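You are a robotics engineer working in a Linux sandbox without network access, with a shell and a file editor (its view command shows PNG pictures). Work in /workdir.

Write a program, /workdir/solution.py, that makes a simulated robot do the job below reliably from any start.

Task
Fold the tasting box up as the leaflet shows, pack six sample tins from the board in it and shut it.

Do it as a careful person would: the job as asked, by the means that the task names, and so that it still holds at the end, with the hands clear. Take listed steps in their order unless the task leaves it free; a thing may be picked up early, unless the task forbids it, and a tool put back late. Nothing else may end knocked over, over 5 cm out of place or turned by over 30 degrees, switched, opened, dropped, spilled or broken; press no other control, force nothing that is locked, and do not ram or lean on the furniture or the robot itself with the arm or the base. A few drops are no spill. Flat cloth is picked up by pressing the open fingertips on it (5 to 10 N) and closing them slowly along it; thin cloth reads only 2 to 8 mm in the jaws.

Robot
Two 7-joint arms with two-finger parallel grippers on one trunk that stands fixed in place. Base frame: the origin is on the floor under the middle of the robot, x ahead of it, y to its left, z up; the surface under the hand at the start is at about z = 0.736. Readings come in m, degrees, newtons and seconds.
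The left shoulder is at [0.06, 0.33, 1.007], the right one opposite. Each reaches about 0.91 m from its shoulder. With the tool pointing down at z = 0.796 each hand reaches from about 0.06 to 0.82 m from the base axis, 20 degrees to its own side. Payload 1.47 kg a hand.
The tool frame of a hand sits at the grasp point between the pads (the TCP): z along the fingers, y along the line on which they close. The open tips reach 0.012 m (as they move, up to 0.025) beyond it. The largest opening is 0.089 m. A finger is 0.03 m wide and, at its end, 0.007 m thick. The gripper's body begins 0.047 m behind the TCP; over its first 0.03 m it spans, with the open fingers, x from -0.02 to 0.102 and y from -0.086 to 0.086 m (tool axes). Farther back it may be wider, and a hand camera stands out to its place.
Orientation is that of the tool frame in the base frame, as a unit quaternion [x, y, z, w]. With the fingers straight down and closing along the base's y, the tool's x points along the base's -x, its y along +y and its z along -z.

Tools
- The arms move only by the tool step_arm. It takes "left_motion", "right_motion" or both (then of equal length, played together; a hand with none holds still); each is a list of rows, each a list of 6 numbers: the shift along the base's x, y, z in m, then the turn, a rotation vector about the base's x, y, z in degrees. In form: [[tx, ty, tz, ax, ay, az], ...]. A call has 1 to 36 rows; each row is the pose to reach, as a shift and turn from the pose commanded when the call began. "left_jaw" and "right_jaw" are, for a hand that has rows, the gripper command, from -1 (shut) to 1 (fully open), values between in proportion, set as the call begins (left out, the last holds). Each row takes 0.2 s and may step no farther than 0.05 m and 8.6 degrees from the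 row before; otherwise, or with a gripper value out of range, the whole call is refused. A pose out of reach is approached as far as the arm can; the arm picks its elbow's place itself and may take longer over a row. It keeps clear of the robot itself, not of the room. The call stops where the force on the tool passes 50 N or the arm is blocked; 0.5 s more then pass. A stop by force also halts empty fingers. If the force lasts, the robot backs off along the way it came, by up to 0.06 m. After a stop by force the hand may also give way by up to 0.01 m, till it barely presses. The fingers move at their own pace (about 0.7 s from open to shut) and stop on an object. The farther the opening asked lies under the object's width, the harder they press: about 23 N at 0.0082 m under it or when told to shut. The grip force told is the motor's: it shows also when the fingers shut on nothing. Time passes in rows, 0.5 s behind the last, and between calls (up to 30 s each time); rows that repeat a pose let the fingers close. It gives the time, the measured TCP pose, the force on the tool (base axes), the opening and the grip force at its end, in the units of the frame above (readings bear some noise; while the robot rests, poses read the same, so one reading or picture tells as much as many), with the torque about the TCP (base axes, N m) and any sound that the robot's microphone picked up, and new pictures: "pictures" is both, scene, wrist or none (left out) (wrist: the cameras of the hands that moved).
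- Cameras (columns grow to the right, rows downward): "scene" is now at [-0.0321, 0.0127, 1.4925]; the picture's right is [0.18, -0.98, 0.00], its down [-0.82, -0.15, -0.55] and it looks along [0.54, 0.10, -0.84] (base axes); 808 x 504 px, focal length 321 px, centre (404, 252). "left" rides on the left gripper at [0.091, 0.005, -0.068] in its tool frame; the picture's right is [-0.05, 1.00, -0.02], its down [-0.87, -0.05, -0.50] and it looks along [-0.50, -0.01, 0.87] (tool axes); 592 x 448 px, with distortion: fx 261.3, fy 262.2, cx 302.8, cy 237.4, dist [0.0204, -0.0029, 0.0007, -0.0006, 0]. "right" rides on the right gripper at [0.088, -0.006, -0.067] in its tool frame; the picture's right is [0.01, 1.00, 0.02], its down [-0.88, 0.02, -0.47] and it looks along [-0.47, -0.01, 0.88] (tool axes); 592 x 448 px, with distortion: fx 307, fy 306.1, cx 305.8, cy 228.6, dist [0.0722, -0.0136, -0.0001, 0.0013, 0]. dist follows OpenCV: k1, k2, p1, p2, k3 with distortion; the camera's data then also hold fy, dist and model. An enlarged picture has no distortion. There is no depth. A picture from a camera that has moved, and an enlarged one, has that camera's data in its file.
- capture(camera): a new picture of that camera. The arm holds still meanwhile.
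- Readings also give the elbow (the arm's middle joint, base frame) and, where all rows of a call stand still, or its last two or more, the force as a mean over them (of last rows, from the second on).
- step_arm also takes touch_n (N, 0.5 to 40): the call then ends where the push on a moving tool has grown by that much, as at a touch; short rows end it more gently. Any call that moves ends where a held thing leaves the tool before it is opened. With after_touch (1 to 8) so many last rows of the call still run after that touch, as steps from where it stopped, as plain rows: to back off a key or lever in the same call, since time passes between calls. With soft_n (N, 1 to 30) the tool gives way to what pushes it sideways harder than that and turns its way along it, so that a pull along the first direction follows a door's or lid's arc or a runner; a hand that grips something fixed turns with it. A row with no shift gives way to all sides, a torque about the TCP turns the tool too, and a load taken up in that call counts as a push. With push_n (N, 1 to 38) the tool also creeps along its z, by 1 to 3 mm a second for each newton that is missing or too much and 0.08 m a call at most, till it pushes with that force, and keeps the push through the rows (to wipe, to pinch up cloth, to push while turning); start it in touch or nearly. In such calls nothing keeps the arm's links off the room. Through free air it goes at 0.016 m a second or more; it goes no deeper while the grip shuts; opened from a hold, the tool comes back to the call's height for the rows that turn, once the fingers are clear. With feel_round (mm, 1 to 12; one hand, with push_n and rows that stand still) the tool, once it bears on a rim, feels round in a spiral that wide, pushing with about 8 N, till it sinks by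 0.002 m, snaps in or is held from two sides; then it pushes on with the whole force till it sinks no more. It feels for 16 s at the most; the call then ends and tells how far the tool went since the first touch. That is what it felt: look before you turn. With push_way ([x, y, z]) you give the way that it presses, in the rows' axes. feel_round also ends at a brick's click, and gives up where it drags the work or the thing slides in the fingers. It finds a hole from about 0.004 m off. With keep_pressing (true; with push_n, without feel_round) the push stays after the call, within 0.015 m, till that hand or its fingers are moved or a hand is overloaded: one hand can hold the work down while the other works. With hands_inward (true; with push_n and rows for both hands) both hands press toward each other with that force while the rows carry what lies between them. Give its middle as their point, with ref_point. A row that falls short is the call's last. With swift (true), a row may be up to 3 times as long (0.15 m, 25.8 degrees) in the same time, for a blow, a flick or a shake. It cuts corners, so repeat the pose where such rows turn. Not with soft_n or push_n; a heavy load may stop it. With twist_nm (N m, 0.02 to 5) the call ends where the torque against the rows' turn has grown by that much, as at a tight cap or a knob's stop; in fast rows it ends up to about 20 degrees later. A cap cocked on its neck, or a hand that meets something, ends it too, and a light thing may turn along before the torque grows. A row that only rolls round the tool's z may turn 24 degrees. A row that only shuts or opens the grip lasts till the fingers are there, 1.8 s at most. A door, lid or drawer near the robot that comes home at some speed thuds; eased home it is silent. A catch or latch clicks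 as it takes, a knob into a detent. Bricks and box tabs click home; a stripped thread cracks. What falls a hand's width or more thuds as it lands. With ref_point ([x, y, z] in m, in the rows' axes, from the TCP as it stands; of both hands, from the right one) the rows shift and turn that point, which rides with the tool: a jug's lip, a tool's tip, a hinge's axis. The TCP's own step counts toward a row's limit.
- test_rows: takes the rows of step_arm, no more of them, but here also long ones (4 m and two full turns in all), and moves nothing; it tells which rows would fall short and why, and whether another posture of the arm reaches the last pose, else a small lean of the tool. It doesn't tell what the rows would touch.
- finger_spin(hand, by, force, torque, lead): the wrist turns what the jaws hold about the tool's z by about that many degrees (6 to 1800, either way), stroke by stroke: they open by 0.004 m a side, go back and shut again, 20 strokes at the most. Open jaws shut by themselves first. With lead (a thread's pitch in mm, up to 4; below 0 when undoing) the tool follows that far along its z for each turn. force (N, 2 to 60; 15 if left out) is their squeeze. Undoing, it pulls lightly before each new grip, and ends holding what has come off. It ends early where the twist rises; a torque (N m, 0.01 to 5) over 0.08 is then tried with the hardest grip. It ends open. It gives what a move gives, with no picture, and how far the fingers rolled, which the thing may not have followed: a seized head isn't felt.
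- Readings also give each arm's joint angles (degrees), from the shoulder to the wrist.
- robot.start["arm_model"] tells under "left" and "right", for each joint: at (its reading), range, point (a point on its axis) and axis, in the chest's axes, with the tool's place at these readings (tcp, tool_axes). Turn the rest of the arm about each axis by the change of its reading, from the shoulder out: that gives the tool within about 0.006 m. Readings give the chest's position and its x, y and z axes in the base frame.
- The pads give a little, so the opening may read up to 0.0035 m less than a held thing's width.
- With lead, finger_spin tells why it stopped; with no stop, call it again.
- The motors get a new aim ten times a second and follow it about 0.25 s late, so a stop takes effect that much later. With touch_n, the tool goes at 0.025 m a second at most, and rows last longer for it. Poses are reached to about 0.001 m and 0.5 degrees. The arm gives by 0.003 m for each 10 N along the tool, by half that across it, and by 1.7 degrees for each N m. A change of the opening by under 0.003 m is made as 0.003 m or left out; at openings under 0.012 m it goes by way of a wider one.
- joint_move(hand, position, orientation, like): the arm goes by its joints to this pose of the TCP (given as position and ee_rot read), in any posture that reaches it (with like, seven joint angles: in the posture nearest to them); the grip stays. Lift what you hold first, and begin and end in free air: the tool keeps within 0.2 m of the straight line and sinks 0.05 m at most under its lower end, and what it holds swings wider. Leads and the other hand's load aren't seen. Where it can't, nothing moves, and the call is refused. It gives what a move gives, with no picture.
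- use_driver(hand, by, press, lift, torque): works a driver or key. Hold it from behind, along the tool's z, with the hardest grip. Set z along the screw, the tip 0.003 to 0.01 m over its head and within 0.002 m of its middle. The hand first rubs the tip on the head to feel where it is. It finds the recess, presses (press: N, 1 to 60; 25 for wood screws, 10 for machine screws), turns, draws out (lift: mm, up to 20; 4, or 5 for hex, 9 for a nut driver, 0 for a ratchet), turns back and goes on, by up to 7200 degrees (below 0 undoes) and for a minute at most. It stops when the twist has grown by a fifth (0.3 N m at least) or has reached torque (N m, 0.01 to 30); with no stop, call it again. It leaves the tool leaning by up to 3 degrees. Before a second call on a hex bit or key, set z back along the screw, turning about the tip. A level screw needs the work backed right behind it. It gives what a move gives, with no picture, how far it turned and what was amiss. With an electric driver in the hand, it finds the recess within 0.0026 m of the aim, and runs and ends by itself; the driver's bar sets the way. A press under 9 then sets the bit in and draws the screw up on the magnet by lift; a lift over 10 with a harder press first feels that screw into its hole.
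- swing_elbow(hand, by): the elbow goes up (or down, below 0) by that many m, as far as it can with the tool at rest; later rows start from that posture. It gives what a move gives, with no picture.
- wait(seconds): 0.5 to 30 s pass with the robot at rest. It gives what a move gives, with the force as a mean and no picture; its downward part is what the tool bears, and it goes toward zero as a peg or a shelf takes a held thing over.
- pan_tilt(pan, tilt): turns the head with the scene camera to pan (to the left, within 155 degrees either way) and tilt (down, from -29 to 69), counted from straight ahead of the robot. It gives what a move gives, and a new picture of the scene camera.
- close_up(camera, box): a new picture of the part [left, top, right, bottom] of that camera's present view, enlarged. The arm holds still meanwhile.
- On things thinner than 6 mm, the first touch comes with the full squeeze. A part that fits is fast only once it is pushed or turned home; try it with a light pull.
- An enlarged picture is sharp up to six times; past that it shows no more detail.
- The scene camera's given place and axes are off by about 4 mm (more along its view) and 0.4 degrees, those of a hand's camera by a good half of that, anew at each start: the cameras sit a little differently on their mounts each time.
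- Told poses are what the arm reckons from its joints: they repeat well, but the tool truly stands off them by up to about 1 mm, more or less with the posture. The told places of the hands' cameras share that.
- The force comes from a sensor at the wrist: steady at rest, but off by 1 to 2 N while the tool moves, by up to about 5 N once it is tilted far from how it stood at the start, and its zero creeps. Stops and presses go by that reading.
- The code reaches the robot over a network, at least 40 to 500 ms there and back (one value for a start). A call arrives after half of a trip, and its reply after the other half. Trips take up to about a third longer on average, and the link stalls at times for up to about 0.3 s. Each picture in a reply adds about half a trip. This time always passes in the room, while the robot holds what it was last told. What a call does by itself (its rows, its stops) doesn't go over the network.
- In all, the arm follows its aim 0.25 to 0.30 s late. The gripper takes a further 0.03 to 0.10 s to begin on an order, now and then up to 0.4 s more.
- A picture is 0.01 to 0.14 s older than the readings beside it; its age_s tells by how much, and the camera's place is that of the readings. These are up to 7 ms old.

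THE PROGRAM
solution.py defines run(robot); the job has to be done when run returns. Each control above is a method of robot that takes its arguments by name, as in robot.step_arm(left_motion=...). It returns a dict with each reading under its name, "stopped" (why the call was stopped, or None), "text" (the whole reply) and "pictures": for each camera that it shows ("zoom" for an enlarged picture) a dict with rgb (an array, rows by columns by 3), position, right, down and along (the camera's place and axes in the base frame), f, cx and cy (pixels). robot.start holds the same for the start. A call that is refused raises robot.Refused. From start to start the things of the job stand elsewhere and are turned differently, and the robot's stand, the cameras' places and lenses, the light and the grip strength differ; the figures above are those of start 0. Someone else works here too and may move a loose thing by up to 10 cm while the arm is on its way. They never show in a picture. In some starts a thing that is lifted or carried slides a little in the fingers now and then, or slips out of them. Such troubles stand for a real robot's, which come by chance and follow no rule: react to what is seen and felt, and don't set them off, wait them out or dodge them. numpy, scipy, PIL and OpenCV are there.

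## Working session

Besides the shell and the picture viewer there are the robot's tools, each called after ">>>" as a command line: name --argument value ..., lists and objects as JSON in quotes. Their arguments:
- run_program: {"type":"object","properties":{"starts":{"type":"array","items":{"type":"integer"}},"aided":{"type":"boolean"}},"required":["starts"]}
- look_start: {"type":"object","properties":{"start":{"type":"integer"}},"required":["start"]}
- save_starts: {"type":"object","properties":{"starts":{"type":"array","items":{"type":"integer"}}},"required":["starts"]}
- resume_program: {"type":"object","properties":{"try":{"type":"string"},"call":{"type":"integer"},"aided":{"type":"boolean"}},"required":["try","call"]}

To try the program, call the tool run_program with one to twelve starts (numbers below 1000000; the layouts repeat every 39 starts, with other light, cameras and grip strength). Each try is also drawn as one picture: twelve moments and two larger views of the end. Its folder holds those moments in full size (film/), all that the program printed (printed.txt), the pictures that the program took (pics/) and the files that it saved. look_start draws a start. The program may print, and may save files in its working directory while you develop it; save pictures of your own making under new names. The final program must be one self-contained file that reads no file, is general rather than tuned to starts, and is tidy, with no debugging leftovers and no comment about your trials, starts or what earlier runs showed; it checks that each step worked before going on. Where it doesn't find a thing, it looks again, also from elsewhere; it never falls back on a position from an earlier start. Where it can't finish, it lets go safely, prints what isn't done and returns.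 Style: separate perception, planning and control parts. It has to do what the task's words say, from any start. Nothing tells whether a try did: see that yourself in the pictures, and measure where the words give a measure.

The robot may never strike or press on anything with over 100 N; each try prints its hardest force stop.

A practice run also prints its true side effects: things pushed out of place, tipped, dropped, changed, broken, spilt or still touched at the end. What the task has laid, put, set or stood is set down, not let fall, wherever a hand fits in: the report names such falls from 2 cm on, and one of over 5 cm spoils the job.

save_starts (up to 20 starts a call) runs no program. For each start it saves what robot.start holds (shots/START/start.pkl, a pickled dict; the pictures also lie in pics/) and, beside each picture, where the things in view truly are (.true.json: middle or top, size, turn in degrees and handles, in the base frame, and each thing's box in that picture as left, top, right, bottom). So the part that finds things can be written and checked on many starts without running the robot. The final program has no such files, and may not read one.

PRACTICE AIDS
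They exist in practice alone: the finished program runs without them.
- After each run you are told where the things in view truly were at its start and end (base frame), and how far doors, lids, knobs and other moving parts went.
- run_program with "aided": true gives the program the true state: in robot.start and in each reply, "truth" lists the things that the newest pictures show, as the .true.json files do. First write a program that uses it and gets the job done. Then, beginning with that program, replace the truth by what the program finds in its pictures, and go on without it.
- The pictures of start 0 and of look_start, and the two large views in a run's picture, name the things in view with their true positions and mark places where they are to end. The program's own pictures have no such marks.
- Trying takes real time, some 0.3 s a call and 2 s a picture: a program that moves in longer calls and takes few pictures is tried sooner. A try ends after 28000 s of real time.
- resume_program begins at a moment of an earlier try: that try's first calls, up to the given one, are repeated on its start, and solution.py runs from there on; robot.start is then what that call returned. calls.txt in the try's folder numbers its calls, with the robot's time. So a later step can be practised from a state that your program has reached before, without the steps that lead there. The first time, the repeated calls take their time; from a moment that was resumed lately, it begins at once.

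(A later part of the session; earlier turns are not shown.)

```bash
cd /workdir && cat src/a_geometry.py src/b_perception.py
```

```text
"""Fold the tasting box, pack six sample tins in it and shut it.

Lengths are in mm and angles in degrees. The box frame has its origin on the table under the
middle of the box's floor, U toward the lid, V to the left of U and Z up.
"""
from collections import namedtuple

import cv2
import numpy as np
from scipy import ndimage, optimize
from scipy.spatial.transform import Rotation

# ======================================================================================
# Geometry
# ======================================================================================

U, V, Z = np.eye(3)
Pose = namedtuple("Pose", "p R")


class Failure(Exception):
    """A step of the job did not work."""


def sin(angle):
    return np.sin(np.radians(angle))


def cos(angle):
    return np.cos(np.radians(angle))


def bearing(vector):
    return np.degrees(np.arctan2(vector[1], vector[0]))


def wrap(angle):
    return (angle + 180) % 360 - 180


def unit(vector):
    return np.asarray(vector, float) / np.linalg.norm(vector)


def rotation(vector):
    return cv2.Rodrigues(np.radians(np.asarray(vector, float)))[0]


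def turn(axis, angle):
    return rotation(unit(axis) * angle)


def turn_between(R0, R1):
    return Rotation.from_matrix(R1 @ R0.T).as_rotvec(degrees=True)


def sweep(first, last, step):
    """Evenly spaced values from first to last, at most step apart."""
    return np.linspace(first, last, int(np.ceil(abs(last - first) / step)) + 1)


def attitude(camera, toward=U, lean=0):
    """Fingers down with the hand camera on the given side, the wrist then leant toward a side."""
    x = unit(camera)
    return turn(np.cross(Z, toward), lean) @ np.column_stack([x, np.cross(-Z, x), -Z])


class Frame:
    """An upright frame on the table."""

    def __init__(self, origin, yaw):
        self.origin, self.yaw, self.R = np.array(origin, float), yaw, turn(Z, yaw)

    def world(self, points):
        return self.origin + np.asarray(points, float) @ self.R.T

    def local(self, points):
        return (np.asarray(points, float) - self.origin) @ self.R

    def pose(self, pose):
        return Pose(self.world(pose.p), self.R @ pose.R)

    def where(self, pose, spot=(0, 0, 0)):
        return self.local(pose.p + pose.R @ np.asarray(spot, float))


OPEN = 89.0


def tip_reach(gap):
    """How far the fingertips stand beyond the tool centre point at this opening."""
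    return np.sqrt(55 ** 2 - (gap / 2 - 9) ** 2) - 30


def finger_points(gap):
    """Corner points of both fingers in the tool frame."""
    tip, half = tip_reach(gap), gap / 2
    corners = [(15, half, tip), (15, half + 6, tip), (8, half + 12.7, tip - 8),
               (15, half + 6, tip - 24), (8, half + 12.7, tip - 24)]
    return np.array([(x * a, y * b, z) for x, y, z in corners for a in (1, -1) for b in (1, -1)])


def lowest_spot(R, gap):
    points = finger_points(gap)
    height = (points @ R.T)[:, 2]
    return points[height < height.min() + 0.3].mean(0)


def pad_spot(R, side, gap):
    """The lower edge of the pad of the finger that is on the given side."""
    return np.array([0, np.sign(R[:, 1] @ side) * gap / 2, tip_reach(gap)])


class Flap:
    """A flap that lies flat at first: a point of its crease, the way it points and its length."""

    def __init__(self, u, v, out, length):
        self.crease, self.out, self.length = np.array([u, v, CARD / 2]), out, length

    def ray(self, angle):
        return self.out * cos(angle) + Z * sin(angle)


CARD = 3.0
SIDES = {1: "left", -1: "right"}
Panel = namedtuple("Panel", "parent axis outline")


def mirrored(*half):
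    return [*half, *[(u, -v) for u, v in reversed(half)]]


def cut_blank():
    """The panels of the flat blank, parents first. Each outline begins on the panel's crease."""
    panels = {
        "floor": (None, U, mirrored((-69, 86.5), (69, 86.5))),
        "front wall": ("floor", -U, mirrored((-69, 87.5), (-117.3, 87.5))),
        "rim": ("front wall", -U, mirrored((-117.3, 85), (-123.6, 85))),
        "inner wall": ("rim", -U, mirrored((-123.6, 84), (-168.5, 80.5))),
        "back wall": ("floor", U, mirrored((69, 87.5), (117.3, 87.5))),
        "lid": ("back wall", U, mirrored((117.3, 81.5), (245, 81.5))),
        "tuck": ("lid", U, mirrored((245, 77), (286, 65.5))),
    }
    for sign, side in SIDES.items():
        pieces = {
            "side": ("floor", sign * V, [(-65.5, 86.5), (-65.5, 134.7), (65.5, 134.7), (65.5, 86.5)]),
            "front ear": (f"{side} side", -U, [(-65.5, 89), (-65.5, 132.5), (-104, 132.5), (-124.7, 122), (-124.7, 89)]),
            "back ear": (f"{side} side", U, [(65.5, 89), (65.5, 132.5), (102.5, 132.5), (122, 122), (122, 89)]),
            "tab": ("inner wall", -U, [(-168.5, 32), (-172, 33), (-172, 62), (-168.5, 63)]),
            "wing": ("lid", sign * V, [(123.5, 81.5), (146, 108), (167, 121.7), (224, 121.7), (238.5, 81.5)]),
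        }
        for name, (parent, out, outline) in pieces.items():
            panels[f"{side} {name}"] = (parent, out, [(u, sign * v) for u, v in outline])
    return {name: Panel(parent, np.cross(out, Z), np.array([(u, v, CARD / 2) for u, v in outline]))
            for name, (parent, out, outline) in panels.items()}


PANELS = cut_blank()


class Box(Frame):
    """Where the box is, how far each panel is folded against its parent, and which panels can still swing."""

    def __init__(self, origin, yaw, folds=None, loose=()):
        super().__init__(origin, yaw)
        self.folds, self.loose = folds or dict.fromkeys(PANELS, 0.0), sorted(loose)

    def at(self, origin, yaw):
        return Box(origin, yaw, self.folds, self.loose)

    def moved(self, x, y, yaw):
        return self.at(self.origin + (x, y, 0), self.yaw + yaw)

    def bent(self, folds):
        return Box(self.origin, self.yaw, {**self.folds, **folds}, {*self.loose, *folds})

    def squared(self, names):
        return Box(self.origin, self.yaw, {**self.folds, **dict.fromkeys(names, 90.0)}, set(self.loose) - set(names))

    @property
    def level(self):
        return self.origin[2]

    def panel_poses(self):
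        """For each panel, the motion that takes it from the flat blank to its place in the room."""
        poses = {None: Pose(self.origin, self.R)}
        for name, panel in PANELS.items():
            parent, crease = poses[panel.parent], panel.outline[0]
            R = parent.R @ rotation(panel.axis * self.folds[name])
            poses[name] = Pose(parent.p + (parent.R - R) @ crease, R)
        return [poses[name] for name in PANELS]

    def slabs(self):
        """The corners of each panel, on both of its faces."""
        return [p + np.vstack([panel.outline - Z * CARD / 2, panel.outline + Z * CARD / 2]) @ R.T
                for panel, (p, R) in zip(PANELS.values(), self.panel_poses())]


# ======================================================================================
# Perception
# ======================================================================================

def lookup(image, places):
    """The image's values at (column, row) places, NaN outside of it."""
    flat = places.reshape(len(places), -1, 2).astype(np.float32)
    values = cv2.remap(image.astype(np.float32), flat, None, cv2.INTER_LINEAR, borderValue=np.nan)
    return values.reshape(places.shape[:-1])


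def shadow(points, eye, level):
    """Where the rays from the eye through the points meet a level plane."""
    rays = points - eye
    return eye[:2] + rays[..., :2] * (level - eye[2]) / np.minimum(rays[..., 2:], -1e-3)


class Grid:
    """A rectangle of the table, cut into square cells."""

    def __init__(self, low, high, cell):
        self.low, self.cell = np.array(low, float), cell
        self.points = np.stack(np.meshgrid(*[np.arange(a, b, cell) for a, b in zip(low, high)]), -1)

    def at(self, image, points):
        return lookup(image, (points[..., :2] - self.low) / self.cell)

    def cover(self, shapes):
        """Marks the cells under the convex hulls of the given sets of points."""
        mask = np.zeros(self.points.shape[:2], np.uint8)
        for points in shapes:
            places = np.clip((points[:, :2] - self.low) / self.cell, -2e4, 2e4) * 16
            cv2.fillConvexPoly(mask, cv2.convexHull(places.round().astype(np.int32)), 1, shift=4)
        return mask


TABLE = Grid((120, -520), (1080, 960), 4)


class View:
    """A picture and its camera. mount is the camera's error of place and turn, in its own axes."""

    def __init__(self, picture, mount, hiders=()):
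        self.picture, self.mount, self.hiders = picture, mount, hiders
        red, green, blue = np.log(cv2.GaussianBlur(picture["rgb"].astype(np.float32), (0, 0), 0.8) + 4).transpose(2, 0, 1)
        self.warmth, self.light, self.white = red - blue, green, np.minimum(np.minimum(red, green), blue)

    def camera(self, mount=None):
        mount = self.mount if mount is None else mount
        R = np.column_stack([self.picture[axis] for axis in ("right", "down", "along")])
        return Pose(np.array(self.picture["position"]) * 1000 + R @ mount[:3], R @ rotation(mount[3:]))

    def project(self, points):
        lens, (eye, R) = self.picture, self.camera()
        x, y, depth = np.moveaxis((points - eye) @ R, -1, 0)
        x, y = (np.clip(a / np.maximum(depth, 1), -1.6, 1.6) for a in (x, y))
        k1, k2, p1, p2, k3 = np.zeros(5) if lens.get("dist") is None else lens["dist"]
        r = x * x + y * y
        radial = 1 + r * (k1 + r * (k2 + r * k3))
        x, y = x * radial + 2 * p1 * x * y + p2 * (r + 2 * x * x), y * radial + 2 * p2 * x * y + p1 * (r + 2 * y * y)
        return np.stack([lens["cx"] + lens["f"] * x, lens["cy"] + (lens.get("fy") or lens["f"]) * y], -1) - 0.5

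    def at(self, image, points, level):
        """The image's values at (x, y) points of a level plane."""
        return lookup(image, self.project(np.insert(points.astype(float), 2, level, -1)))

    def cover(self, grid, solids, level):
        """Marks the cells that lie behind the given solids."""
        eye = self.camera().p
        return grid.cover([shadow(points, eye, level) for points in solids])


class Table:
    """A map of the table top, which is known by its even grey."""

    def __init__(self, view, level):
        self.view, self.level, self.clear = view, level, None
        warmth, light = (view.at(image, TABLE.points, level) for image in (view.warmth, view.light))
        slope = sum(ndimage.gaussian_gradient_magnitude(image, 0.8) for image in (warmth, light))
        labels, count = ndimage.label(ndimage.binary_opening(slope < 0.035, iterations=2))
        x, y = np.moveaxis(TABLE.points, -1, 0)
        middle = (labels > 0) & (np.abs(x - 560) < 180) & (np.abs(y - 250) < 450)
        middle &= warmth < np.percentile(warmth[middle], 15) + 0.1
        index = np.arange(count + 1)
        colours = np.transpose([ndimage.mean(np.nan_to_num(image), labels, index) for image in (warmth, light)])
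        self.grey, self.light = colours[np.bincount(labels[middle]).argmax()]
        alike = (np.abs(colours - (self.grey, self.light)) < (0.08, 0.28)).all(1) & np.isin(index, labels[middle])
        self.bare = ndimage.binary_dilation(alike[labels], iterations=2)
        self.top = TABLE.cover([TABLE.points[self.bare]]) > 0
        self.inside = signed_distance(self.top)

    def mark_obstacles(self, box):
        """Everything on the table but the box is to be kept clear of."""
        own = ndimage.binary_dilation(self.view.cover(TABLE, box.slabs(), self.level), iterations=3)
        self.clear = signed_distance(~ndimage.binary_opening(self.top & ~self.bare & ~own, iterations=4))


def signed_distance(mask):
    return (ndimage.distance_transform_edt(mask) - ndimage.distance_transform_edt(~mask)) * TABLE.cell


class Outline:
    """What a picture tells of the box: brown card against the grey table, seen on the table's plane."""

    CONTRAST = 0.5

    def __init__(self, view, grid, level, table):
        self.view, self.grid, self.level, self.eye = view, grid, level, view.camera().p
        warmth = view.at(view.warmth, grid.points, level)
        self.seen = np.isfinite(warmth) & (view.cover(grid, view.hiders, level) == 0)
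        self.seen &= TABLE.at(table.inside, grid.points) > 0
        if table.clear is not None:
            self.seen &= TABLE.at(table.clear, grid.points) > 3
        if self.seen.sum() < 500:
            raise Failure("the box is out of sight")
        warmth -= np.percentile(warmth[self.seen], 20)
        card = np.interp(warmth / self.CONTRAST, [0.25, 0.65, 1.7, 2.1], [-1, 1, 1, 0])
        self.card = np.where(self.seen, card, 0).astype(np.float32)

    def cover(self, box):
        return self.view.cover(self.grid, box.slabs(), self.level)

    def score(self, box):
        """The area of card that this box would explain, less the bare table that it would hide."""
        return float(self.card[self.cover(box) > 0].sum()) * self.grid.cell ** 2

    def search(self, box):
        """The best place and turn anywhere on the grid for a box that is folded like this one."""
        half, best = 320, (-np.inf, box)
        patch = Grid(box.origin[:2] - half, box.origin[:2] + half + 1, self.grid.cell)
        card = np.pad(self.card, half // self.grid.cell)
        for yaw in range(-120, 240, 4):
            shape = self.view.cover(patch, box.at(box.origin, yaw).slabs(), self.level)
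            fringe = cv2.dilate(shape, np.ones((11, 11))) - shape
            pattern = (shape / shape.sum() - 0.7 * fringe / fringe.sum()).astype(np.float32)
            _, score, _, (column, row) = cv2.minMaxLoc(cv2.matchTemplate(card, pattern, cv2.TM_CCORR))
            if score > best[0]:
                best = score, box.at([*self.grid.points[row, column], self.level], yaw)
        return best[1]

    def edges(self, box, reach):
        """Points of the box's outline, and where the picture has an edge within reach of each."""
        panel, spots = EDGE_PANELS, EDGE_SPOTS
        low, high, ahead, middle = (shadow(place(box, panel, spots[:, k]), self.eye, self.level) for k in range(4))
        along = (ahead - high) / (np.linalg.norm(ahead - high, axis=1, keepdims=True) + 1e-9)
        normal = along[:, ::-1] * (1, -1)
        normal *= np.sign(((low + high - 2 * middle) * normal).sum(1, keepdims=True))
        upper = ((high - low) * normal).sum(1, keepdims=True) > 0
        point, spots = np.where(upper, high, low), np.where(upper, spots[:, 1], spots[:, 0])

        def probe(image, offsets):
            return self.grid.at(image, point[:, None] + normal[:, None] * np.array(offsets)[:, None])

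        keep = (probe(self.cover(box), (2.5, 5, 8)) < 0.5).all(1) & (probe(self.seen, (-5, 0, 5)) > 0.5).all(1)
        if keep.sum() < 20:
            raise Failure("too little of the box is in sight")
        panel, spots, point, normal, along = (a[keep] for a in (panel, spots, point, normal, along))
        blur = max(0.8, 1.3 * np.linalg.norm(box.origin - self.eye) / self.view.picture["f"])
        offsets = np.arange(-reach - 3 * blur, reach + 3 * blur, blur / 4)
        line = point[:, None] + normal[:, None] * offsets[:, None]
        profile = np.mean([self.view.at(self.view.warmth, line + k * along[:, None], self.level) for k in (-1.5, 0, 1.5)], 0)
        fall = -ndimage.gaussian_filter1d(profile / self.CONTRAST, 4, order=1, mode="nearest") * 4
        fall = np.where(np.abs(offsets) <= reach + blur, np.nan_to_num(fall), 0)
        near = np.abs(offsets - offsets[fall.argmax(1), None]) < 2 * blur
        peak = np.maximum(fall - 0.7 * fall.max(1, keepdims=True), 0) * near
        found = point + normal * (peak @ offsets / (peak.sum(1) + 1e-9))[:, None]
        rays = (np.insert(found, 2, self.level, 1) - self.eye) @ self.view.camera().R
        return Edges(self.view, panel, spots, normal, rays, fall.max(1) > 0.1)

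    def fit(self, box):
        """The box adjusted to the picture's edges, and the share of its outline that then agrees."""
        doubt = np.array([15, 15, 6] + [6] * len(box.loose))

        def varied(change):
            return box.moved(*change[:3]).bent({name: box.folds[name] + c for name, c in zip(box.loose, change[3:])})

        change = np.zeros(len(doubt))
        for reach in (12, 6, 3):
            edges = self.edges(varied(change), reach)
            change = least_squares(lambda c: [softened(edges.misses(varied(c)), reach / 5), 2 * c / doubt], change)
        return varied(change), np.mean(edges.found & (np.abs(edges.misses(varied(change))) < 2.5))


class Edges(namedtuple("Edges", "view panel spots normal rays found")):
    """Spots of the box's panels, each with the ray on which a camera saw the edge there."""

    def misses(self, box, mount=None):
        (eye, R), level = self.view.camera(mount), box.level
        miss = shadow(eye + self.rays @ R.T, eye, level) - shadow(place(box, self.panel, self.spots), eye, level)
        return (miss * self.normal).sum(1) * self.found


def edge_samples():
    """Spots along all panel edges: on the lower face, on the upper one, a step ahead, and the panel's middle."""
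    panels, spots = [], []
    for index, (_, _, outline) in enumerate(PANELS.values()):
        for a, b in zip(outline, np.roll(outline, -1, 0)):
            count = int(np.linalg.norm(b - a) / 6)
            for k in range(count):
                spot, half = a + (b - a) * (k + 0.5) / count, Z * CARD / 2
                panels.append(index)
                spots.append([spot - half, spot + half, spot + half + unit(b - a), outline.mean(0)])
    return np.array(panels), np.array(spots)


EDGE_PANELS, EDGE_SPOTS = edge_samples()


def place(box, panel, spots):
    """Where spots of the flat blank, each on its panel, are in the room."""
    p, R = (np.array(part)[panel] for part in zip(*box.panel_poses()))
    return p + np.einsum("nij,nj->ni", R, spots)


def softened(misses, scale):
    """Misses as they count in a fit: those far beyond the scale hardly pull."""
    return np.sign(misses) * scale * np.sqrt(np.log1p((misses / scale) ** 2))


def least_squares(misses, guess, rounds=8):
    """The values near the guess for which the arrays that misses gives are smallest."""
    for _ in range(rounds):
        now = np.concatenate(misses(guess))
        slopes = [(np.concatenate(misses(guess + step)) - now) / 0.01 for step in 0.01 * np.eye(len(guess))]
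        step = np.linalg.lstsq(np.transpose(slopes), now, rcond=None)[0]
        guess = guess - 0.7 * step
        if np.abs(step).max() < 0.05:
            break
    return guess


TIN_HEIGHT, BOARD_HEIGHT = 21, 10


def find_rings(view, low, high, level):
    """The middles of the tins' lids on a level plane. A lid has a white ring round its coloured label."""
    grid = Grid(low, high, 1)
    white = view.at(view.white, grid.points, level)
    white[view.cover(grid, view.hiders, level) > 0] = np.nan
    white = cv2.GaussianBlur(white, (0, 0), 0.8)

    def around(radius):
        shifts = [np.float32([[1, 0, -radius * cos(a)], [0, 1, -radius * sin(a)]]) for a in range(0, 360, 20)]
        return np.array([cv2.warpAffine(white, shift, white.shape[::-1], borderValue=np.nan) for shift in shifts])

    sure, strength = np.zeros((2, *white.shape))
    for radius in (15, 16.5, 18):
        rim = around(radius)
        inward, outward = (np.clip(np.nan_to_num(rim - around(radius + d)), -0.1, 0.5) for d in (-4, 4.5))
        sure = np.maximum(sure, (inward > 0.1).mean(0) * ((outward > 0.05).mean(0) > 0.2))
        strength = np.maximum(strength, (inward + outward).mean(0))
    strength = cv2.GaussianBlur(strength, (0, 0), 1)
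    return list(grid.points[(sure > 0.7) & (strength > 0.2) & (strength == ndimage.maximum_filter(strength, 41))])


class Eyes:
    """Takes the pictures and finds the table, the box and the tins in them."""

    def __init__(self, robot, hiders):
        self.robot, self.hiders = robot, hiders
        self.mounts = {camera: np.zeros(6) for camera in ("scene", "left", "right")}
        self.table = None

    def view(self, camera):
        picture = self.robot.capture(camera=camera)["pictures"][camera]
        return View(picture, self.mounts[camera], self.hiders() if camera == "scene" else ())

    def zoom(self, points, margin=30):
        """An enlarged picture of the part of the scene that holds the points."""
        wide = self.table.view
        size = np.array(wide.warmth.shape[::-1])
        places = wide.project(np.vstack([points + margin * way for way in (U, -U, V, -V)]))
        half = size / 2 * np.clip((np.ptp(places, axis=0) / size).max(), 1 / 6, 1)
        middle = np.clip((places.min(0) + places.max(0)) / 2, half, size - half)
        reply = self.robot.close_up(camera="scene", box=[int(a) for a in (*(middle - half), *(middle + half))])
        return View(reply["pictures"]["zoom"], self.mounts["scene"], self.hiders())

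    def outline(self, box, view=None):
        corners = np.vstack(box.slabs() + Box(box.origin, box.yaw).slabs())
        view = view or self.zoom(corners)
        ground = shadow(corners, view.camera().p, box.level)
        return Outline(view, Grid(ground.min(0) - 40, ground.max(0) + 40, 1.5), box.level, self.table)

    def survey(self, box):
        """Map the table and find the box anywhere on it."""
        self.table = Table(self.view("scene"), box.level)
        box = Outline(self.table.view, TABLE, box.level, self.table).search(box)
        box, agreement = self.outline(box).fit(box)
        if agreement < 0.45:
            raise Failure("the box was not found")
        self.table.mark_obstacles(box)
        return box

    def track(self, box):
        """Where the box is now, if it has hardly moved; else None."""
        try:
            box, agreement = self.outline(box).fit(box)
        except Failure:
            return None
        return box if agreement > 0.55 else None

    def fold_angle(self, box, name, angles):
        """Which of the angles suits a panel best; among like ones, that nearest to the expected."""
        outline = self.outline(box)
        return max(angles, key=lambda angle: outline.score(box.bent({name: angle})) - 3 * abs(angle - box.folds[name]))

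    def calibrate(self, box, views):
        """Find the cameras' errors, and with them the blank's true place, from several views of it."""
        outlines = [self.outline(box, view) for view in views]
        edges = [outline.edges(outline.fit(box)[0], 6) for outline in outlines]
        mounts = list(self.mounts.values())
        rows = [next(k for k, mount in enumerate(mounts) if mount is view.mount) for view in views]
        doubt = np.array([[20, 20, 3, 1, 1, 1], [4, 4, 6, 0.4, 0.4, 0.4], *[[2.2, 2.2, 3.3, 0.22, 0.22, 0.22]] * 2])

        def misses(values):
            (x, y, yaw, *fringe), *errors = values.reshape(4, 6)
            return [*[softened(seen.misses(box.moved(x, y, yaw), errors[k]) - fringe[k] * seen.found, 1) / 3
                      for seen, k in zip(edges, rows)], values / doubt.ravel()]

        change, *errors = least_squares(misses, np.zeros(24), 40).reshape(4, 6)
        for mount, error in zip(mounts, errors):
            mount[:] = error
        return box.moved(*change[:3])

    def tins(self, box, middle, half, view=None):
        """Where tins stand within a rectangle: the middles of their bottoms."""
        level, low, high = box.level + BOARD_HEIGHT + TIN_HEIGHT, middle[:2] - half, middle[:2] + half
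        view = view or self.zoom(np.array([(x, y, level) for x in (low[0], high[0]) for y in (low[1], high[1])]), 0)
        tins = []
        for ring in find_rings(view, low, high, level):
            on_table, in_box, on_board = (
                np.append(shadow(np.append(ring, level), view.camera().p, box.level + height + TIN_HEIGHT), box.level + height)
                for height in (0, CARD, BOARD_HEIGHT))
            circle = on_board[:2] + 42 * np.array([(cos(a), sin(a)) for a in range(0, 360, 10)])
            wood = np.mean(view.at(view.warmth, circle, on_board[2]) > self.table.grey + 0.5) > 0.25
            tins.append(in_box if (np.abs(box.local(in_box)[:2]) < (66, 85)).all() else on_board if wood else on_table)
        return tins
```

```bash
cd /workdir && cat src/c_planning.py src/c_ways.py src/d_control.py
```

```text
# ======================================================================================
# Planning: where the box is to lie
# ======================================================================================

SHOULDERS = {1: np.array([60, 330, 1007.0]), -1: np.array([60, -330, 1007.0])}
WRIST_REACH = 700
WRIST_NEAREST_X = 235

Needs = namedtuple("Needs", "left_wrist right_wrist clear supported")


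def border(*corners):
    """Closely spaced points round a polygon."""
    corners = np.array(corners, float)
    return np.vstack([np.linspace(a, b, int(np.linalg.norm(b - a) / 25) + 1, endpoint=False)
                      for a, b in zip(corners, np.roll(corners, -1, 0))])


BLANK_RIM = border(*mirrored((-172, 82), (-124, 134), (224, 122), (286, 66)))
TRAY_RIM = border(*mirrored((-71, 88), (123, 88), (150, 122), (224, 122), (286, 66)))

TRAY_WORK = Needs(left_wrist=mirrored((12, 198), (215, 120)),
                  right_wrist=[(-52, 10), *mirrored((-150, 120), (-230, 120))],
                  clear=np.vstack([BLANK_RIM, BLANK_RIM / 2, border((-197, -20), (-197, 50)), border((-40, -180), (110, -180))]),
                  supported=[(12, 145), (-185, 35), (200, 60)])
LID_WORK = Needs(left_wrist=mirrored((197, 185), (350, 25)),
                 right_wrist=mirrored((31, 40)),
                 clear=np.vstack([TRAY_RIM, TRAY_RIM / 2, border((-95, -45), (-95, 25)), border((150, -170), (300, -170))]),
                 supported=[(197, 132), (-60, 75), (300, 25)])


def spread(poses, points):
    """Points of the box frame for each of many (x, y, yaw) poses of the box."""
    places = (poses[:, :2] @ (1, 1j))[:, None] + np.exp(1j * np.radians(poses[:, 2:])) * (np.asarray(points) @ (1, 1j))
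    return np.stack([places.real, places.imag], -1)


def reach_margin(wrists, side):
    spare = WRIST_REACH - np.linalg.norm(wrists - SHOULDERS[side][:2], axis=-1)
    return np.minimum(spare, wrists[..., 0] - WRIST_NEAREST_X)


def margins(poses, needs, table):
    """For each pose of the box, the least room to spare while the work is done there."""
    return np.nan_to_num(np.hstack([reach_margin(spread(poses, needs.left_wrist), 1),
                                    reach_margin(spread(poses, needs.right_wrist), -1),
                                    TABLE.at(table.clear, spread(poses, needs.clear)),
                                    TABLE.at(table.inside, spread(poses, needs.supported))]), nan=-999).min(1)


def better_place(box, needs, table):
    """The (x, y, yaw) to which the box should go for the work, or None if it lies well enough."""
    poses = np.vstack([[*box.origin[:2], box.yaw], np.mgrid[380:640:6, 0:420:6, 55:101:5].reshape(3, -1).T])
    margin = np.concatenate([margins(part, needs, table) for part in np.array_split(poses, 8)])
    merit = np.minimum(margin, 25) - 0.2 * np.abs(poses[:, 2] - 85) - 0.01 * np.linalg.norm(poses[:, :2] - (480, 130), axis=1)
    best = merit[1:].argmax() + 1
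    if margin[best] < -25:
        raise Failure("there is no room to work on the box")
    return None if 52 < box.yaw < 103 and margin[0] > min(margin[best] - 8, 10) else poses[best]


class Grip(namedtuple("Grip", "side spot most_lean")):
    """Where a hand takes hold to slide the box."""

    def lean(self, distance):
        """How far the hand leans toward its shoulder at this distance from it."""
        return np.interp(distance, [270, 460], [0, self.most_lean])


def slide_path(box, goal, grips, table):
    """Frames by which the box gets to the goal clear of other things, with the grips in reach."""
    start = np.array([*box.origin[:2], box.yaw])
    rim = TRAY_RIM if box.folds["inner wall"] == 90 else BLANK_RIM

    def poses(detour):
        corners = [start, start + (*detour[:2], 0), goal + (*detour[2:], 0), goal]
        return np.vstack([np.linspace(a, b, count + 1)[1:] for a, b, count in zip(corners, corners[1:], (3, 20, 3))])

    def cost(detour):
        path = poses(detour)
        outline = spread(path, rim)
        spare = [TABLE.at(table.clear, outline).min(1) - 25, TABLE.at(table.inside, outline).min(1) + 50,
                 outline[..., 0].min(1) - 190]
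        for grip in grips:
            tip = spread(path, [grip.spot])[:, 0]
            away = tip - SHOULDERS[grip.side][:2]
            distance = np.linalg.norm(away, axis=1, keepdims=True)
            wrist = tip - 272 * sin(grip.lean(distance)) * away / distance
            spare += [reach_margin(wrist, grip.side) - 15, TABLE.at(table.inside, tip) - 40]
        return (np.minimum(np.nan_to_num(spare, nan=-200), 0) ** 2).sum() + 0.02 * detour @ detour

    detour = optimize.minimize(cost, np.zeros(4), method="Powell", options={"direc": 20 * np.eye(4), "xtol": 0.01}).x
    return [Frame((x, y, box.level), yaw) for x, y, yaw in poses(detour)]


# ======================================================================================
# Planning: the hands' ways, in the box frame
# ======================================================================================

SHUT_TIP = np.array([0, 0, tip_reach(0)])
HOOK_GAP, ROLL_GAP, LOCK_GAP, STRADDLE_GAP = 34, 52, 40, 70
FRONT_V = 10
FRONT_WALL, BACK_WALL = Flap(-69, FRONT_V, -U, 48.3), Flap(69, 0, U, 48.3)
LID_LENGTH = 127.7
SLOTS = [np.array([u, v, CARD]) for u in (29, -25) for v in (-51, 51, 0)]


def placed(point, R, spot=SHUT_TIP):
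    """The tool pose with attitude R that puts a spot of the tool on a point."""
    return Pose(np.asarray(point, float) - R @ spot, R)


def raised(pose, height):
    return Pose(pose.p + height * Z, pose.R)


def against(point, way, R, off=0):
    """Shut fingers that push the given way on the card at a point of its middle plane."""
    reach = ((finger_points(0) - SHUT_TIP) @ R.T @ way).max()
    return placed(point - way * (reach + CARD / 2 + off), R)


def standby_pose(side):
    return placed((340, -40, 130) if side > 0 else (-260, -20, 130), attitude(-V))


def hold_pose(side, u, v, lean):
    """Shut fingers on the flat card, with the hand leant toward its own end of the box."""
    R = attitude(V if v > 0 else -V, side * U, lean)
    return placed((u, v, CARD), R, lowest_spot(R, 0))


def drag_pose(frame, grip):
    """Shut fingers on the flat card, with the hand leant toward its shoulder."""
    point = np.array([*grip.spot, CARD])
    away = (point - frame.local(SHOULDERS[grip.side])) * (1, 1, 0)
    R = attitude(away, -away, grip.lean(np.linalg.norm(away)))
    return placed(point, R, lowest_spot(R, 0))


def pinch_pose(v):
    """The fingers on both sides of the finished front wall."""
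    return placed((-66, v, 16), attitude(-V))


def hook_attitude(flap, lean):
    return attitude(U if abs(flap.out @ V) > 0.5 else -V, flap.out, lean)


def edge_pose(flap, angle, depth, height):
    """The outer finger's pad pressed on a flap's cut edge, its tip this high over the table at angle 0."""
    R = hook_attitude(flap, 8)
    point = flap.crease + (flap.length - depth) * flap.ray(angle) + (height - CARD / 2) * flap.ray(angle + 90)
    return placed(point, R, pad_spot(R, flap.out, HOOK_GAP))


def push_pose(flap, angle, lean, depth=0):
    """The outer finger's pad behind a raised flap, reaching a little way past its edge."""
    R = hook_attitude(flap, lean)
    point = (flap.crease + (flap.length - depth) * flap.ray(angle) + CARD / 2 * flap.ray(angle - 90)
             - 10 * flap.ray(max(angle, 90 - lean)))
    return placed(point, R, pad_spot(R, flap.out, HOOK_GAP))


def catch_angle(flap):
    """The least angle at which the fingertip gets behind a flap."""
    return np.degrees(np.arcsin(10.2 / flap.length))


def rest_angle(peak):
    """Where a crease springs back to."""
    return 0.57 * (peak - 13)


def lift_angle(flap):
    """How far a flap has to be lifted so that it stays above its catch angle."""
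    return 13 + (catch_angle(flap) + 6) / 0.57


def bend_way(flap, peak):
    """Down behind a flap that was lifted and let go, and over with it to the peak."""
    low = catch_angle(flap)
    catch = [(2 * low, -12), (low, -10), (low, -5), (low + 1, 0), (low + 2, 3)]
    return ([push_pose(flap, angle, 16, depth) for angle, depth in catch]
            + [push_pose(flap, a, np.interp(a, [15, 50, 120], [16, 8, 4]), np.interp(a, [50, 90], [4, 0]))
               for a in sweep(low + 7, peak, 8)])


def ease_way(flap, peak):
    """Back with the flap from its peak, and off it."""
    end = rest_angle(peak) - 14
    return [push_pose(flap, a, 4, np.interp(a, [end, end + 40], [-14, 0])) for a in sweep(peak - 15, end, 18)]


def ear_attitude(sign, end):
    return attitude(U, 10 * sign * V + (15 if end > 0 else -27) * U, 18 if end > 0 else 29)


def ear_way(sign, end, peak=163):
    """Shut fingers swing an ear of an upright side in, far enough for it to stay at a right angle."""
    crease = np.array([65.5 * end, 87.5 * sign, 26])

    def at(angle):
        ray, way = (end * U * cos(a) - sign * V * sin(a) for a in (angle, angle + 90))
        return against(crease + 42 * ray, way, ear_attitude(sign, end))

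    angles = [-48, *sweep(-30, peak, 13), *[peak] * 5, *sweep(peak - 18, 76, 20)]
    return [at(angle) for angle in angles] + [raised(at(76), 40)]


def nudge_way(sign):
    """Shut fingers set a side exactly upright."""
    steps = [(108, 64), (108, 34), (98, 34), (92, 34), (88, 34), (84.5, 34), (84.5, 34), (84.5, 34), (98, 34)]
    return [against(np.array([-35, sign * v, z]), -sign * V, ear_attitude(sign, -1)) for v, z in steps]


def front_up_way():
    """Behind the lifted front flap, up with all of it to crease the front wall, and back."""
    flap = Flap(-69, FRONT_V, -U, 98)
    steps = [(22, 10, -7), (16, 18, -19), (7, 18, -17), (7, 18, -6), (7, 18, 0), (7.5, 18, 3),
             *[(a, np.interp(a, [20, 70], [18, 0]), 4) for a in sweep(9, 104, 6)]]
    back = [*[(a, 0, 3) for a in sweep(92, 45, 12)], (45, 0, -18)]
    return [push_pose(flap, *step) for step in steps], [push_pose(flap, *step) for step in back]


def inner_pad_pose(u, z, lean, gap):
    R = attitude(-V, -U, lean)
    return placed((u, FRONT_V, z), R, pad_spot(R, U, gap))


def roll_pose(wall, bend, lean):
    """The inner finger's pad on the end of the inner wall, which is bent against the front wall."""
    flap, R = FRONT_WALL, attitude(-V, -U, lean)
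    spot, points = pad_spot(R, U, ROLL_GAP), finger_points(ROLL_GAP)
    finger = (points[points[:, 1] * spot[1] > 0] - spot) @ R.T
    slope = max(wall + bend, 90 - lean)
    way = flap.ray(slope + 90)
    edge = flap.crease + flap.length * flap.ray(wall) + 6.3 * flap.ray(wall + bend / 2) + 45 * flap.ray(wall + bend)
    overlap = np.interp(wall + bend, [70, 110], [18, 12])
    return placed(edge - overlap * flap.ray(slope) - way * ((finger @ way).max() - 1), R, spot)


def roll_ways():
    """Raise the front wall by the end of the inner wall, then curl that over it."""
    return ([roll_pose(a, np.interp(a, [40, 60], [18, 35]), np.interp(a, [30, 85], [15, 42])) for a in sweep(36, 90, 7)],
            [roll_pose(90, bend, 42) for bend in sweep(42, 70, 8)],
            [roll_pose(90, bend, np.interp(bend, [70, 110], [42, 20])) for bend in sweep(76, 110, 8)])


def wing_pose(angle):
    """The fingers on both sides of the lid's left wing, with the back wall raised by the angle."""
    swing = turn(-V, angle)
    return placed(BACK_WALL.crease + swing @ ((178, 79.5, 21) - BACK_WALL.crease), swing @ turn(U, 4) @ attitude(-U, U, 45))


def lid_end(wall, lid):
    return BACK_WALL.crease + BACK_WALL.length * BACK_WALL.ray(wall) + LID_LENGTH * BACK_WALL.ray(wall + lid)


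def lid_pose(wall, lid, along, lean=45, off=0):
    """Shut fingers on the outside of the lid, this far along it."""
    slope = max(wall + lid, 90 - lean)
    point = lid_end(wall, lid) - (LID_LENGTH - along) * BACK_WALL.ray(slope)
    return against(point, BACK_WALL.ray(slope + 90), attitude(-V, U, lean), off)


def lid_up_way(last):
    """From beyond the lid's end in under it, and up with it till the back wall stands at the last angle."""
    return ([lid_pose(20, 0, 127, off=25), lid_pose(13, 0, 127, off=15)]
            + [lid_pose(a, np.interp(a, [25, 45], [0, 9]), 105) for a in sweep(13, last, 7)])


def straddle_pose(lid, off=0):
    """One finger behind the back wall, so that the box cannot slide off, and one on the lid."""
    lean = np.interp(lid, [58, 90], [40, 25])
    R, u = attitude(-V, U, lean), 70.5 + off - STRADDLE_GAP * cos(lean)
    return placed((u, 0, 49.8 + ((69 - u) * cos(lid) + CARD / 2) / sin(lid)), R, pad_spot(R, -U, STRADDLE_GAP))


def front_tip_pose(u, z):
    """Shut fingers, slanting in from the front, with their lower corner at this place."""
    R = attitude(-V, -U, 47)
    return placed((u, 0, z), R, lowest_spot(R, 0))


def tuck_pose(lid, tuck):
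    """Shut fingers on the face of the lid's front flap, above the front wall."""
    R, hinge = attitude(-V, -U, 45), lid_end(90, lid)
    ray, way = BACK_WALL.ray(90 + lid + tuck), BACK_WALL.ray(180 + lid + tuck)
    points = finger_points(0)
    return placed(hinge + min(30, hinge[2] - 64) * ray - CARD / 2 * way, R, points[(points @ R.T @ way).argmax()] * (0, 1, 1))


def tin_pose(bottom, R):
    return placed(bottom + 5.5 * Z, R, np.array([0, 0, tip_reach(38)]))


def tin_attitude(tin, others):
    """The hand's attitude, in the room, that keeps the open fingers farthest from other things."""
    def room(yaw):
        fingers = [tin + turn(Z, yaw) @ (x, y, 0) for x in (-12, 12) for y in (-34, 34)]
        return min([40] + [np.linalg.norm((finger - other)[:2]) for finger in fingers for other in others])

    return attitude(turn(Z, max(range(-90, 90, 10), key=lambda yaw: room(yaw) - 0.02 * abs(yaw + 45))) @ U)


# ======================================================================================
# Control: the arms
# ======================================================================================

class Arm:
    """One arm's readings and the pose it was last sent to."""

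    def __init__(self, rig, side):
        self.rig, self.name, self.side = rig, SIDES[side], side
        self.aim = self.pose

    def _read(self, key):
        return np.array(self.rig.state[f"{self.name}_{key}"], float)

    @property
    def pose(self):
        return Pose(self._read("position") * 1000, Rotation.from_quat(self._read("ee_rot")).as_matrix())

    @property
    def force(self):
        return self._read("ft_force")

    @property
    def gap(self):
        return float(self._read("finger_gap")) * 1000

    @property
    def roll(self):
        """The last joint's angle, counted like a turn about the vertical."""
        return self._read("joint angles")[6] * self.side

    def wrist(self, pose):
        return pose.p - 247 * pose.R[:, 2] - SHOULDERS[self.side]

    def solids(self):
        """Convex solids that hold the hand and the forearm."""
        def block(xs, half_width, zs):
            return np.array([(x, y, z) for x in xs for y in (-half_width, half_width) for z in zs])

        (p, R), gap = self.pose, self.gap
        hand = [np.vstack([block((-21, 21), gap / 2 + 19, (-20, 30)), block((-24, 24), 58 + 0.41 * gap, (-25, -50))]),
                block((-64, 45), 72, (-45, -160)), block((40, 122), 35, (-50, -130)), block((-70, 70), 70, (-160, -310))]
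        joint = block((-75, 75), 75, (-60, 60))
        return [p + part @ R.T for part in hand] + [np.vstack([joint + p - 247 * R[:, 2], joint + self._read("elbow") * 1000])]

    def shifted(self, shift):
        return Pose(self.aim.p + shift, self.aim.R)

    def go(self, *way, gap=None, **options):
        return self.rig.move({self: way}, {} if gap is None else {self: gap}, **options)

    def rise(self, height, **options):
        """Straight up into free air, where the measured pose is the commanded one."""
        if self.aim.p[2] < height - 1:
            self.go(self.shifted(Z * (height - self.aim.p[2])), **options)
            self.aim = self.pose

    def swing(self, goal):
        """Poses to the goal that turn the hand the way round which its last joint allows."""
        def split(R):
            axis = np.cross(-Z, R[:, 2])
            size = np.linalg.norm(axis)
            tilt = axis / max(size, 1e-9) * np.arctan2(size, -R[2, 2])
            return tilt, bearing(Rotation.from_rotvec(-tilt).apply(R[:, 0]))

        (tilt0, yaw0), (tilt1, yaw1) = split(self.aim.R), split(goal.R)
        roll = self.roll - (bearing(self.wrist(goal)) - bearing(self.wrist(self.aim)))
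        change = wrap(yaw1 - yaw0 + roll) - roll
        return [Pose(self.aim.p + (goal.p - self.aim.p) * k,
                     Rotation.from_rotvec(tilt0 + (tilt1 - tilt0) * k).as_matrix()
                     @ turn(Z, yaw0 + change * k) @ attitude(U))
                for k in np.linspace(0, 1, int(abs(change) / 20) + 2)[1:]]

    def travel(self, goal, height, gap=None):
        """Up to a safe height, and across to above the goal."""
        self.rise(height)
        above = Pose(np.array([*goal.p[:2], max(height, goal.p[2])]), goal.R)
        if self.go(*self.swing(above), gap=gap, step=60, angle=21, swift=True)["stopped"]:
            raise Failure(f"the {self.name} hand met something on its way")


class Rig:
    """Both arms: turns ways through poses into rows."""

    ROWS = 36

    def __init__(self, robot):
        self.robot, self.state, self.clicks = robot, robot.start, 0
        self.left, self.right = Arm(self, 1), Arm(self, -1)
        self.arms = (self.left, self.right)

    def other(self, arm):
        return self.right if arm is self.left else self.left

    def solids(self):
        return self.left.solids() + self.right.solids()

    def _take(self, reply):
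        self.state = reply
        self.clicks += sum(line.count("click") for line in reply["text"].splitlines() if "heard" in line)

    def wait(self, seconds):
        self._take(self.robot.wait(seconds=seconds))

    def _rows(self, ways, step, angle):
        rows, last = {arm: [] for arm in ways}, [arm.aim for arm in ways]
        for poses in zip(*ways.values()):
            legs = [(b.p - a.p, turn_between(a.R, b.R)) for a, b in zip(last, poses)]
            size = max(max(np.linalg.norm(d) / step, np.linalg.norm(w) / angle) for d, w in legs)
            for k in np.linspace(0, 1, max(1, int(np.ceil(size - 1e-6))) + 1)[1:]:
                for arm, a, (d, w) in zip(ways, last, legs):
                    rows[arm].append(Pose(a.p + d * k, rotation(w * k) @ a.R))
            last = poses
        return rows

    def move(self, ways, gaps=None, step=40, angle=8, **options):
        """Move the given arms together, each through its list of poses."""
        rows = self._rows(ways, step, angle)
        jaws = {f"{arm.name}_jaw": float(np.clip(gap / OPEN * 2 - 1, -1, 1)) for arm, gap in (gaps or {}).items()}
        for first in range(0, len(next(iter(rows.values()))), self.ROWS):
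            part = {arm: poses[first:first + self.ROWS] for arm, poses in rows.items()}
            motions = {f"{arm.name}_motion": [[*((q.p - arm.aim.p) / 1000).tolist(),
                                               *turn_between(arm.aim.R, q.R).tolist()] for q in poses]
                       for arm, poses in part.items()}
            self._take(self.robot.step_arm(**motions, **jaws, **options))
            jaws = {}
            for arm, poses in part.items():
                arm.aim = arm.pose if self.state["stopped"] else poses[-1]
            if self.state["stopped"]:
                break
        return self.state
```

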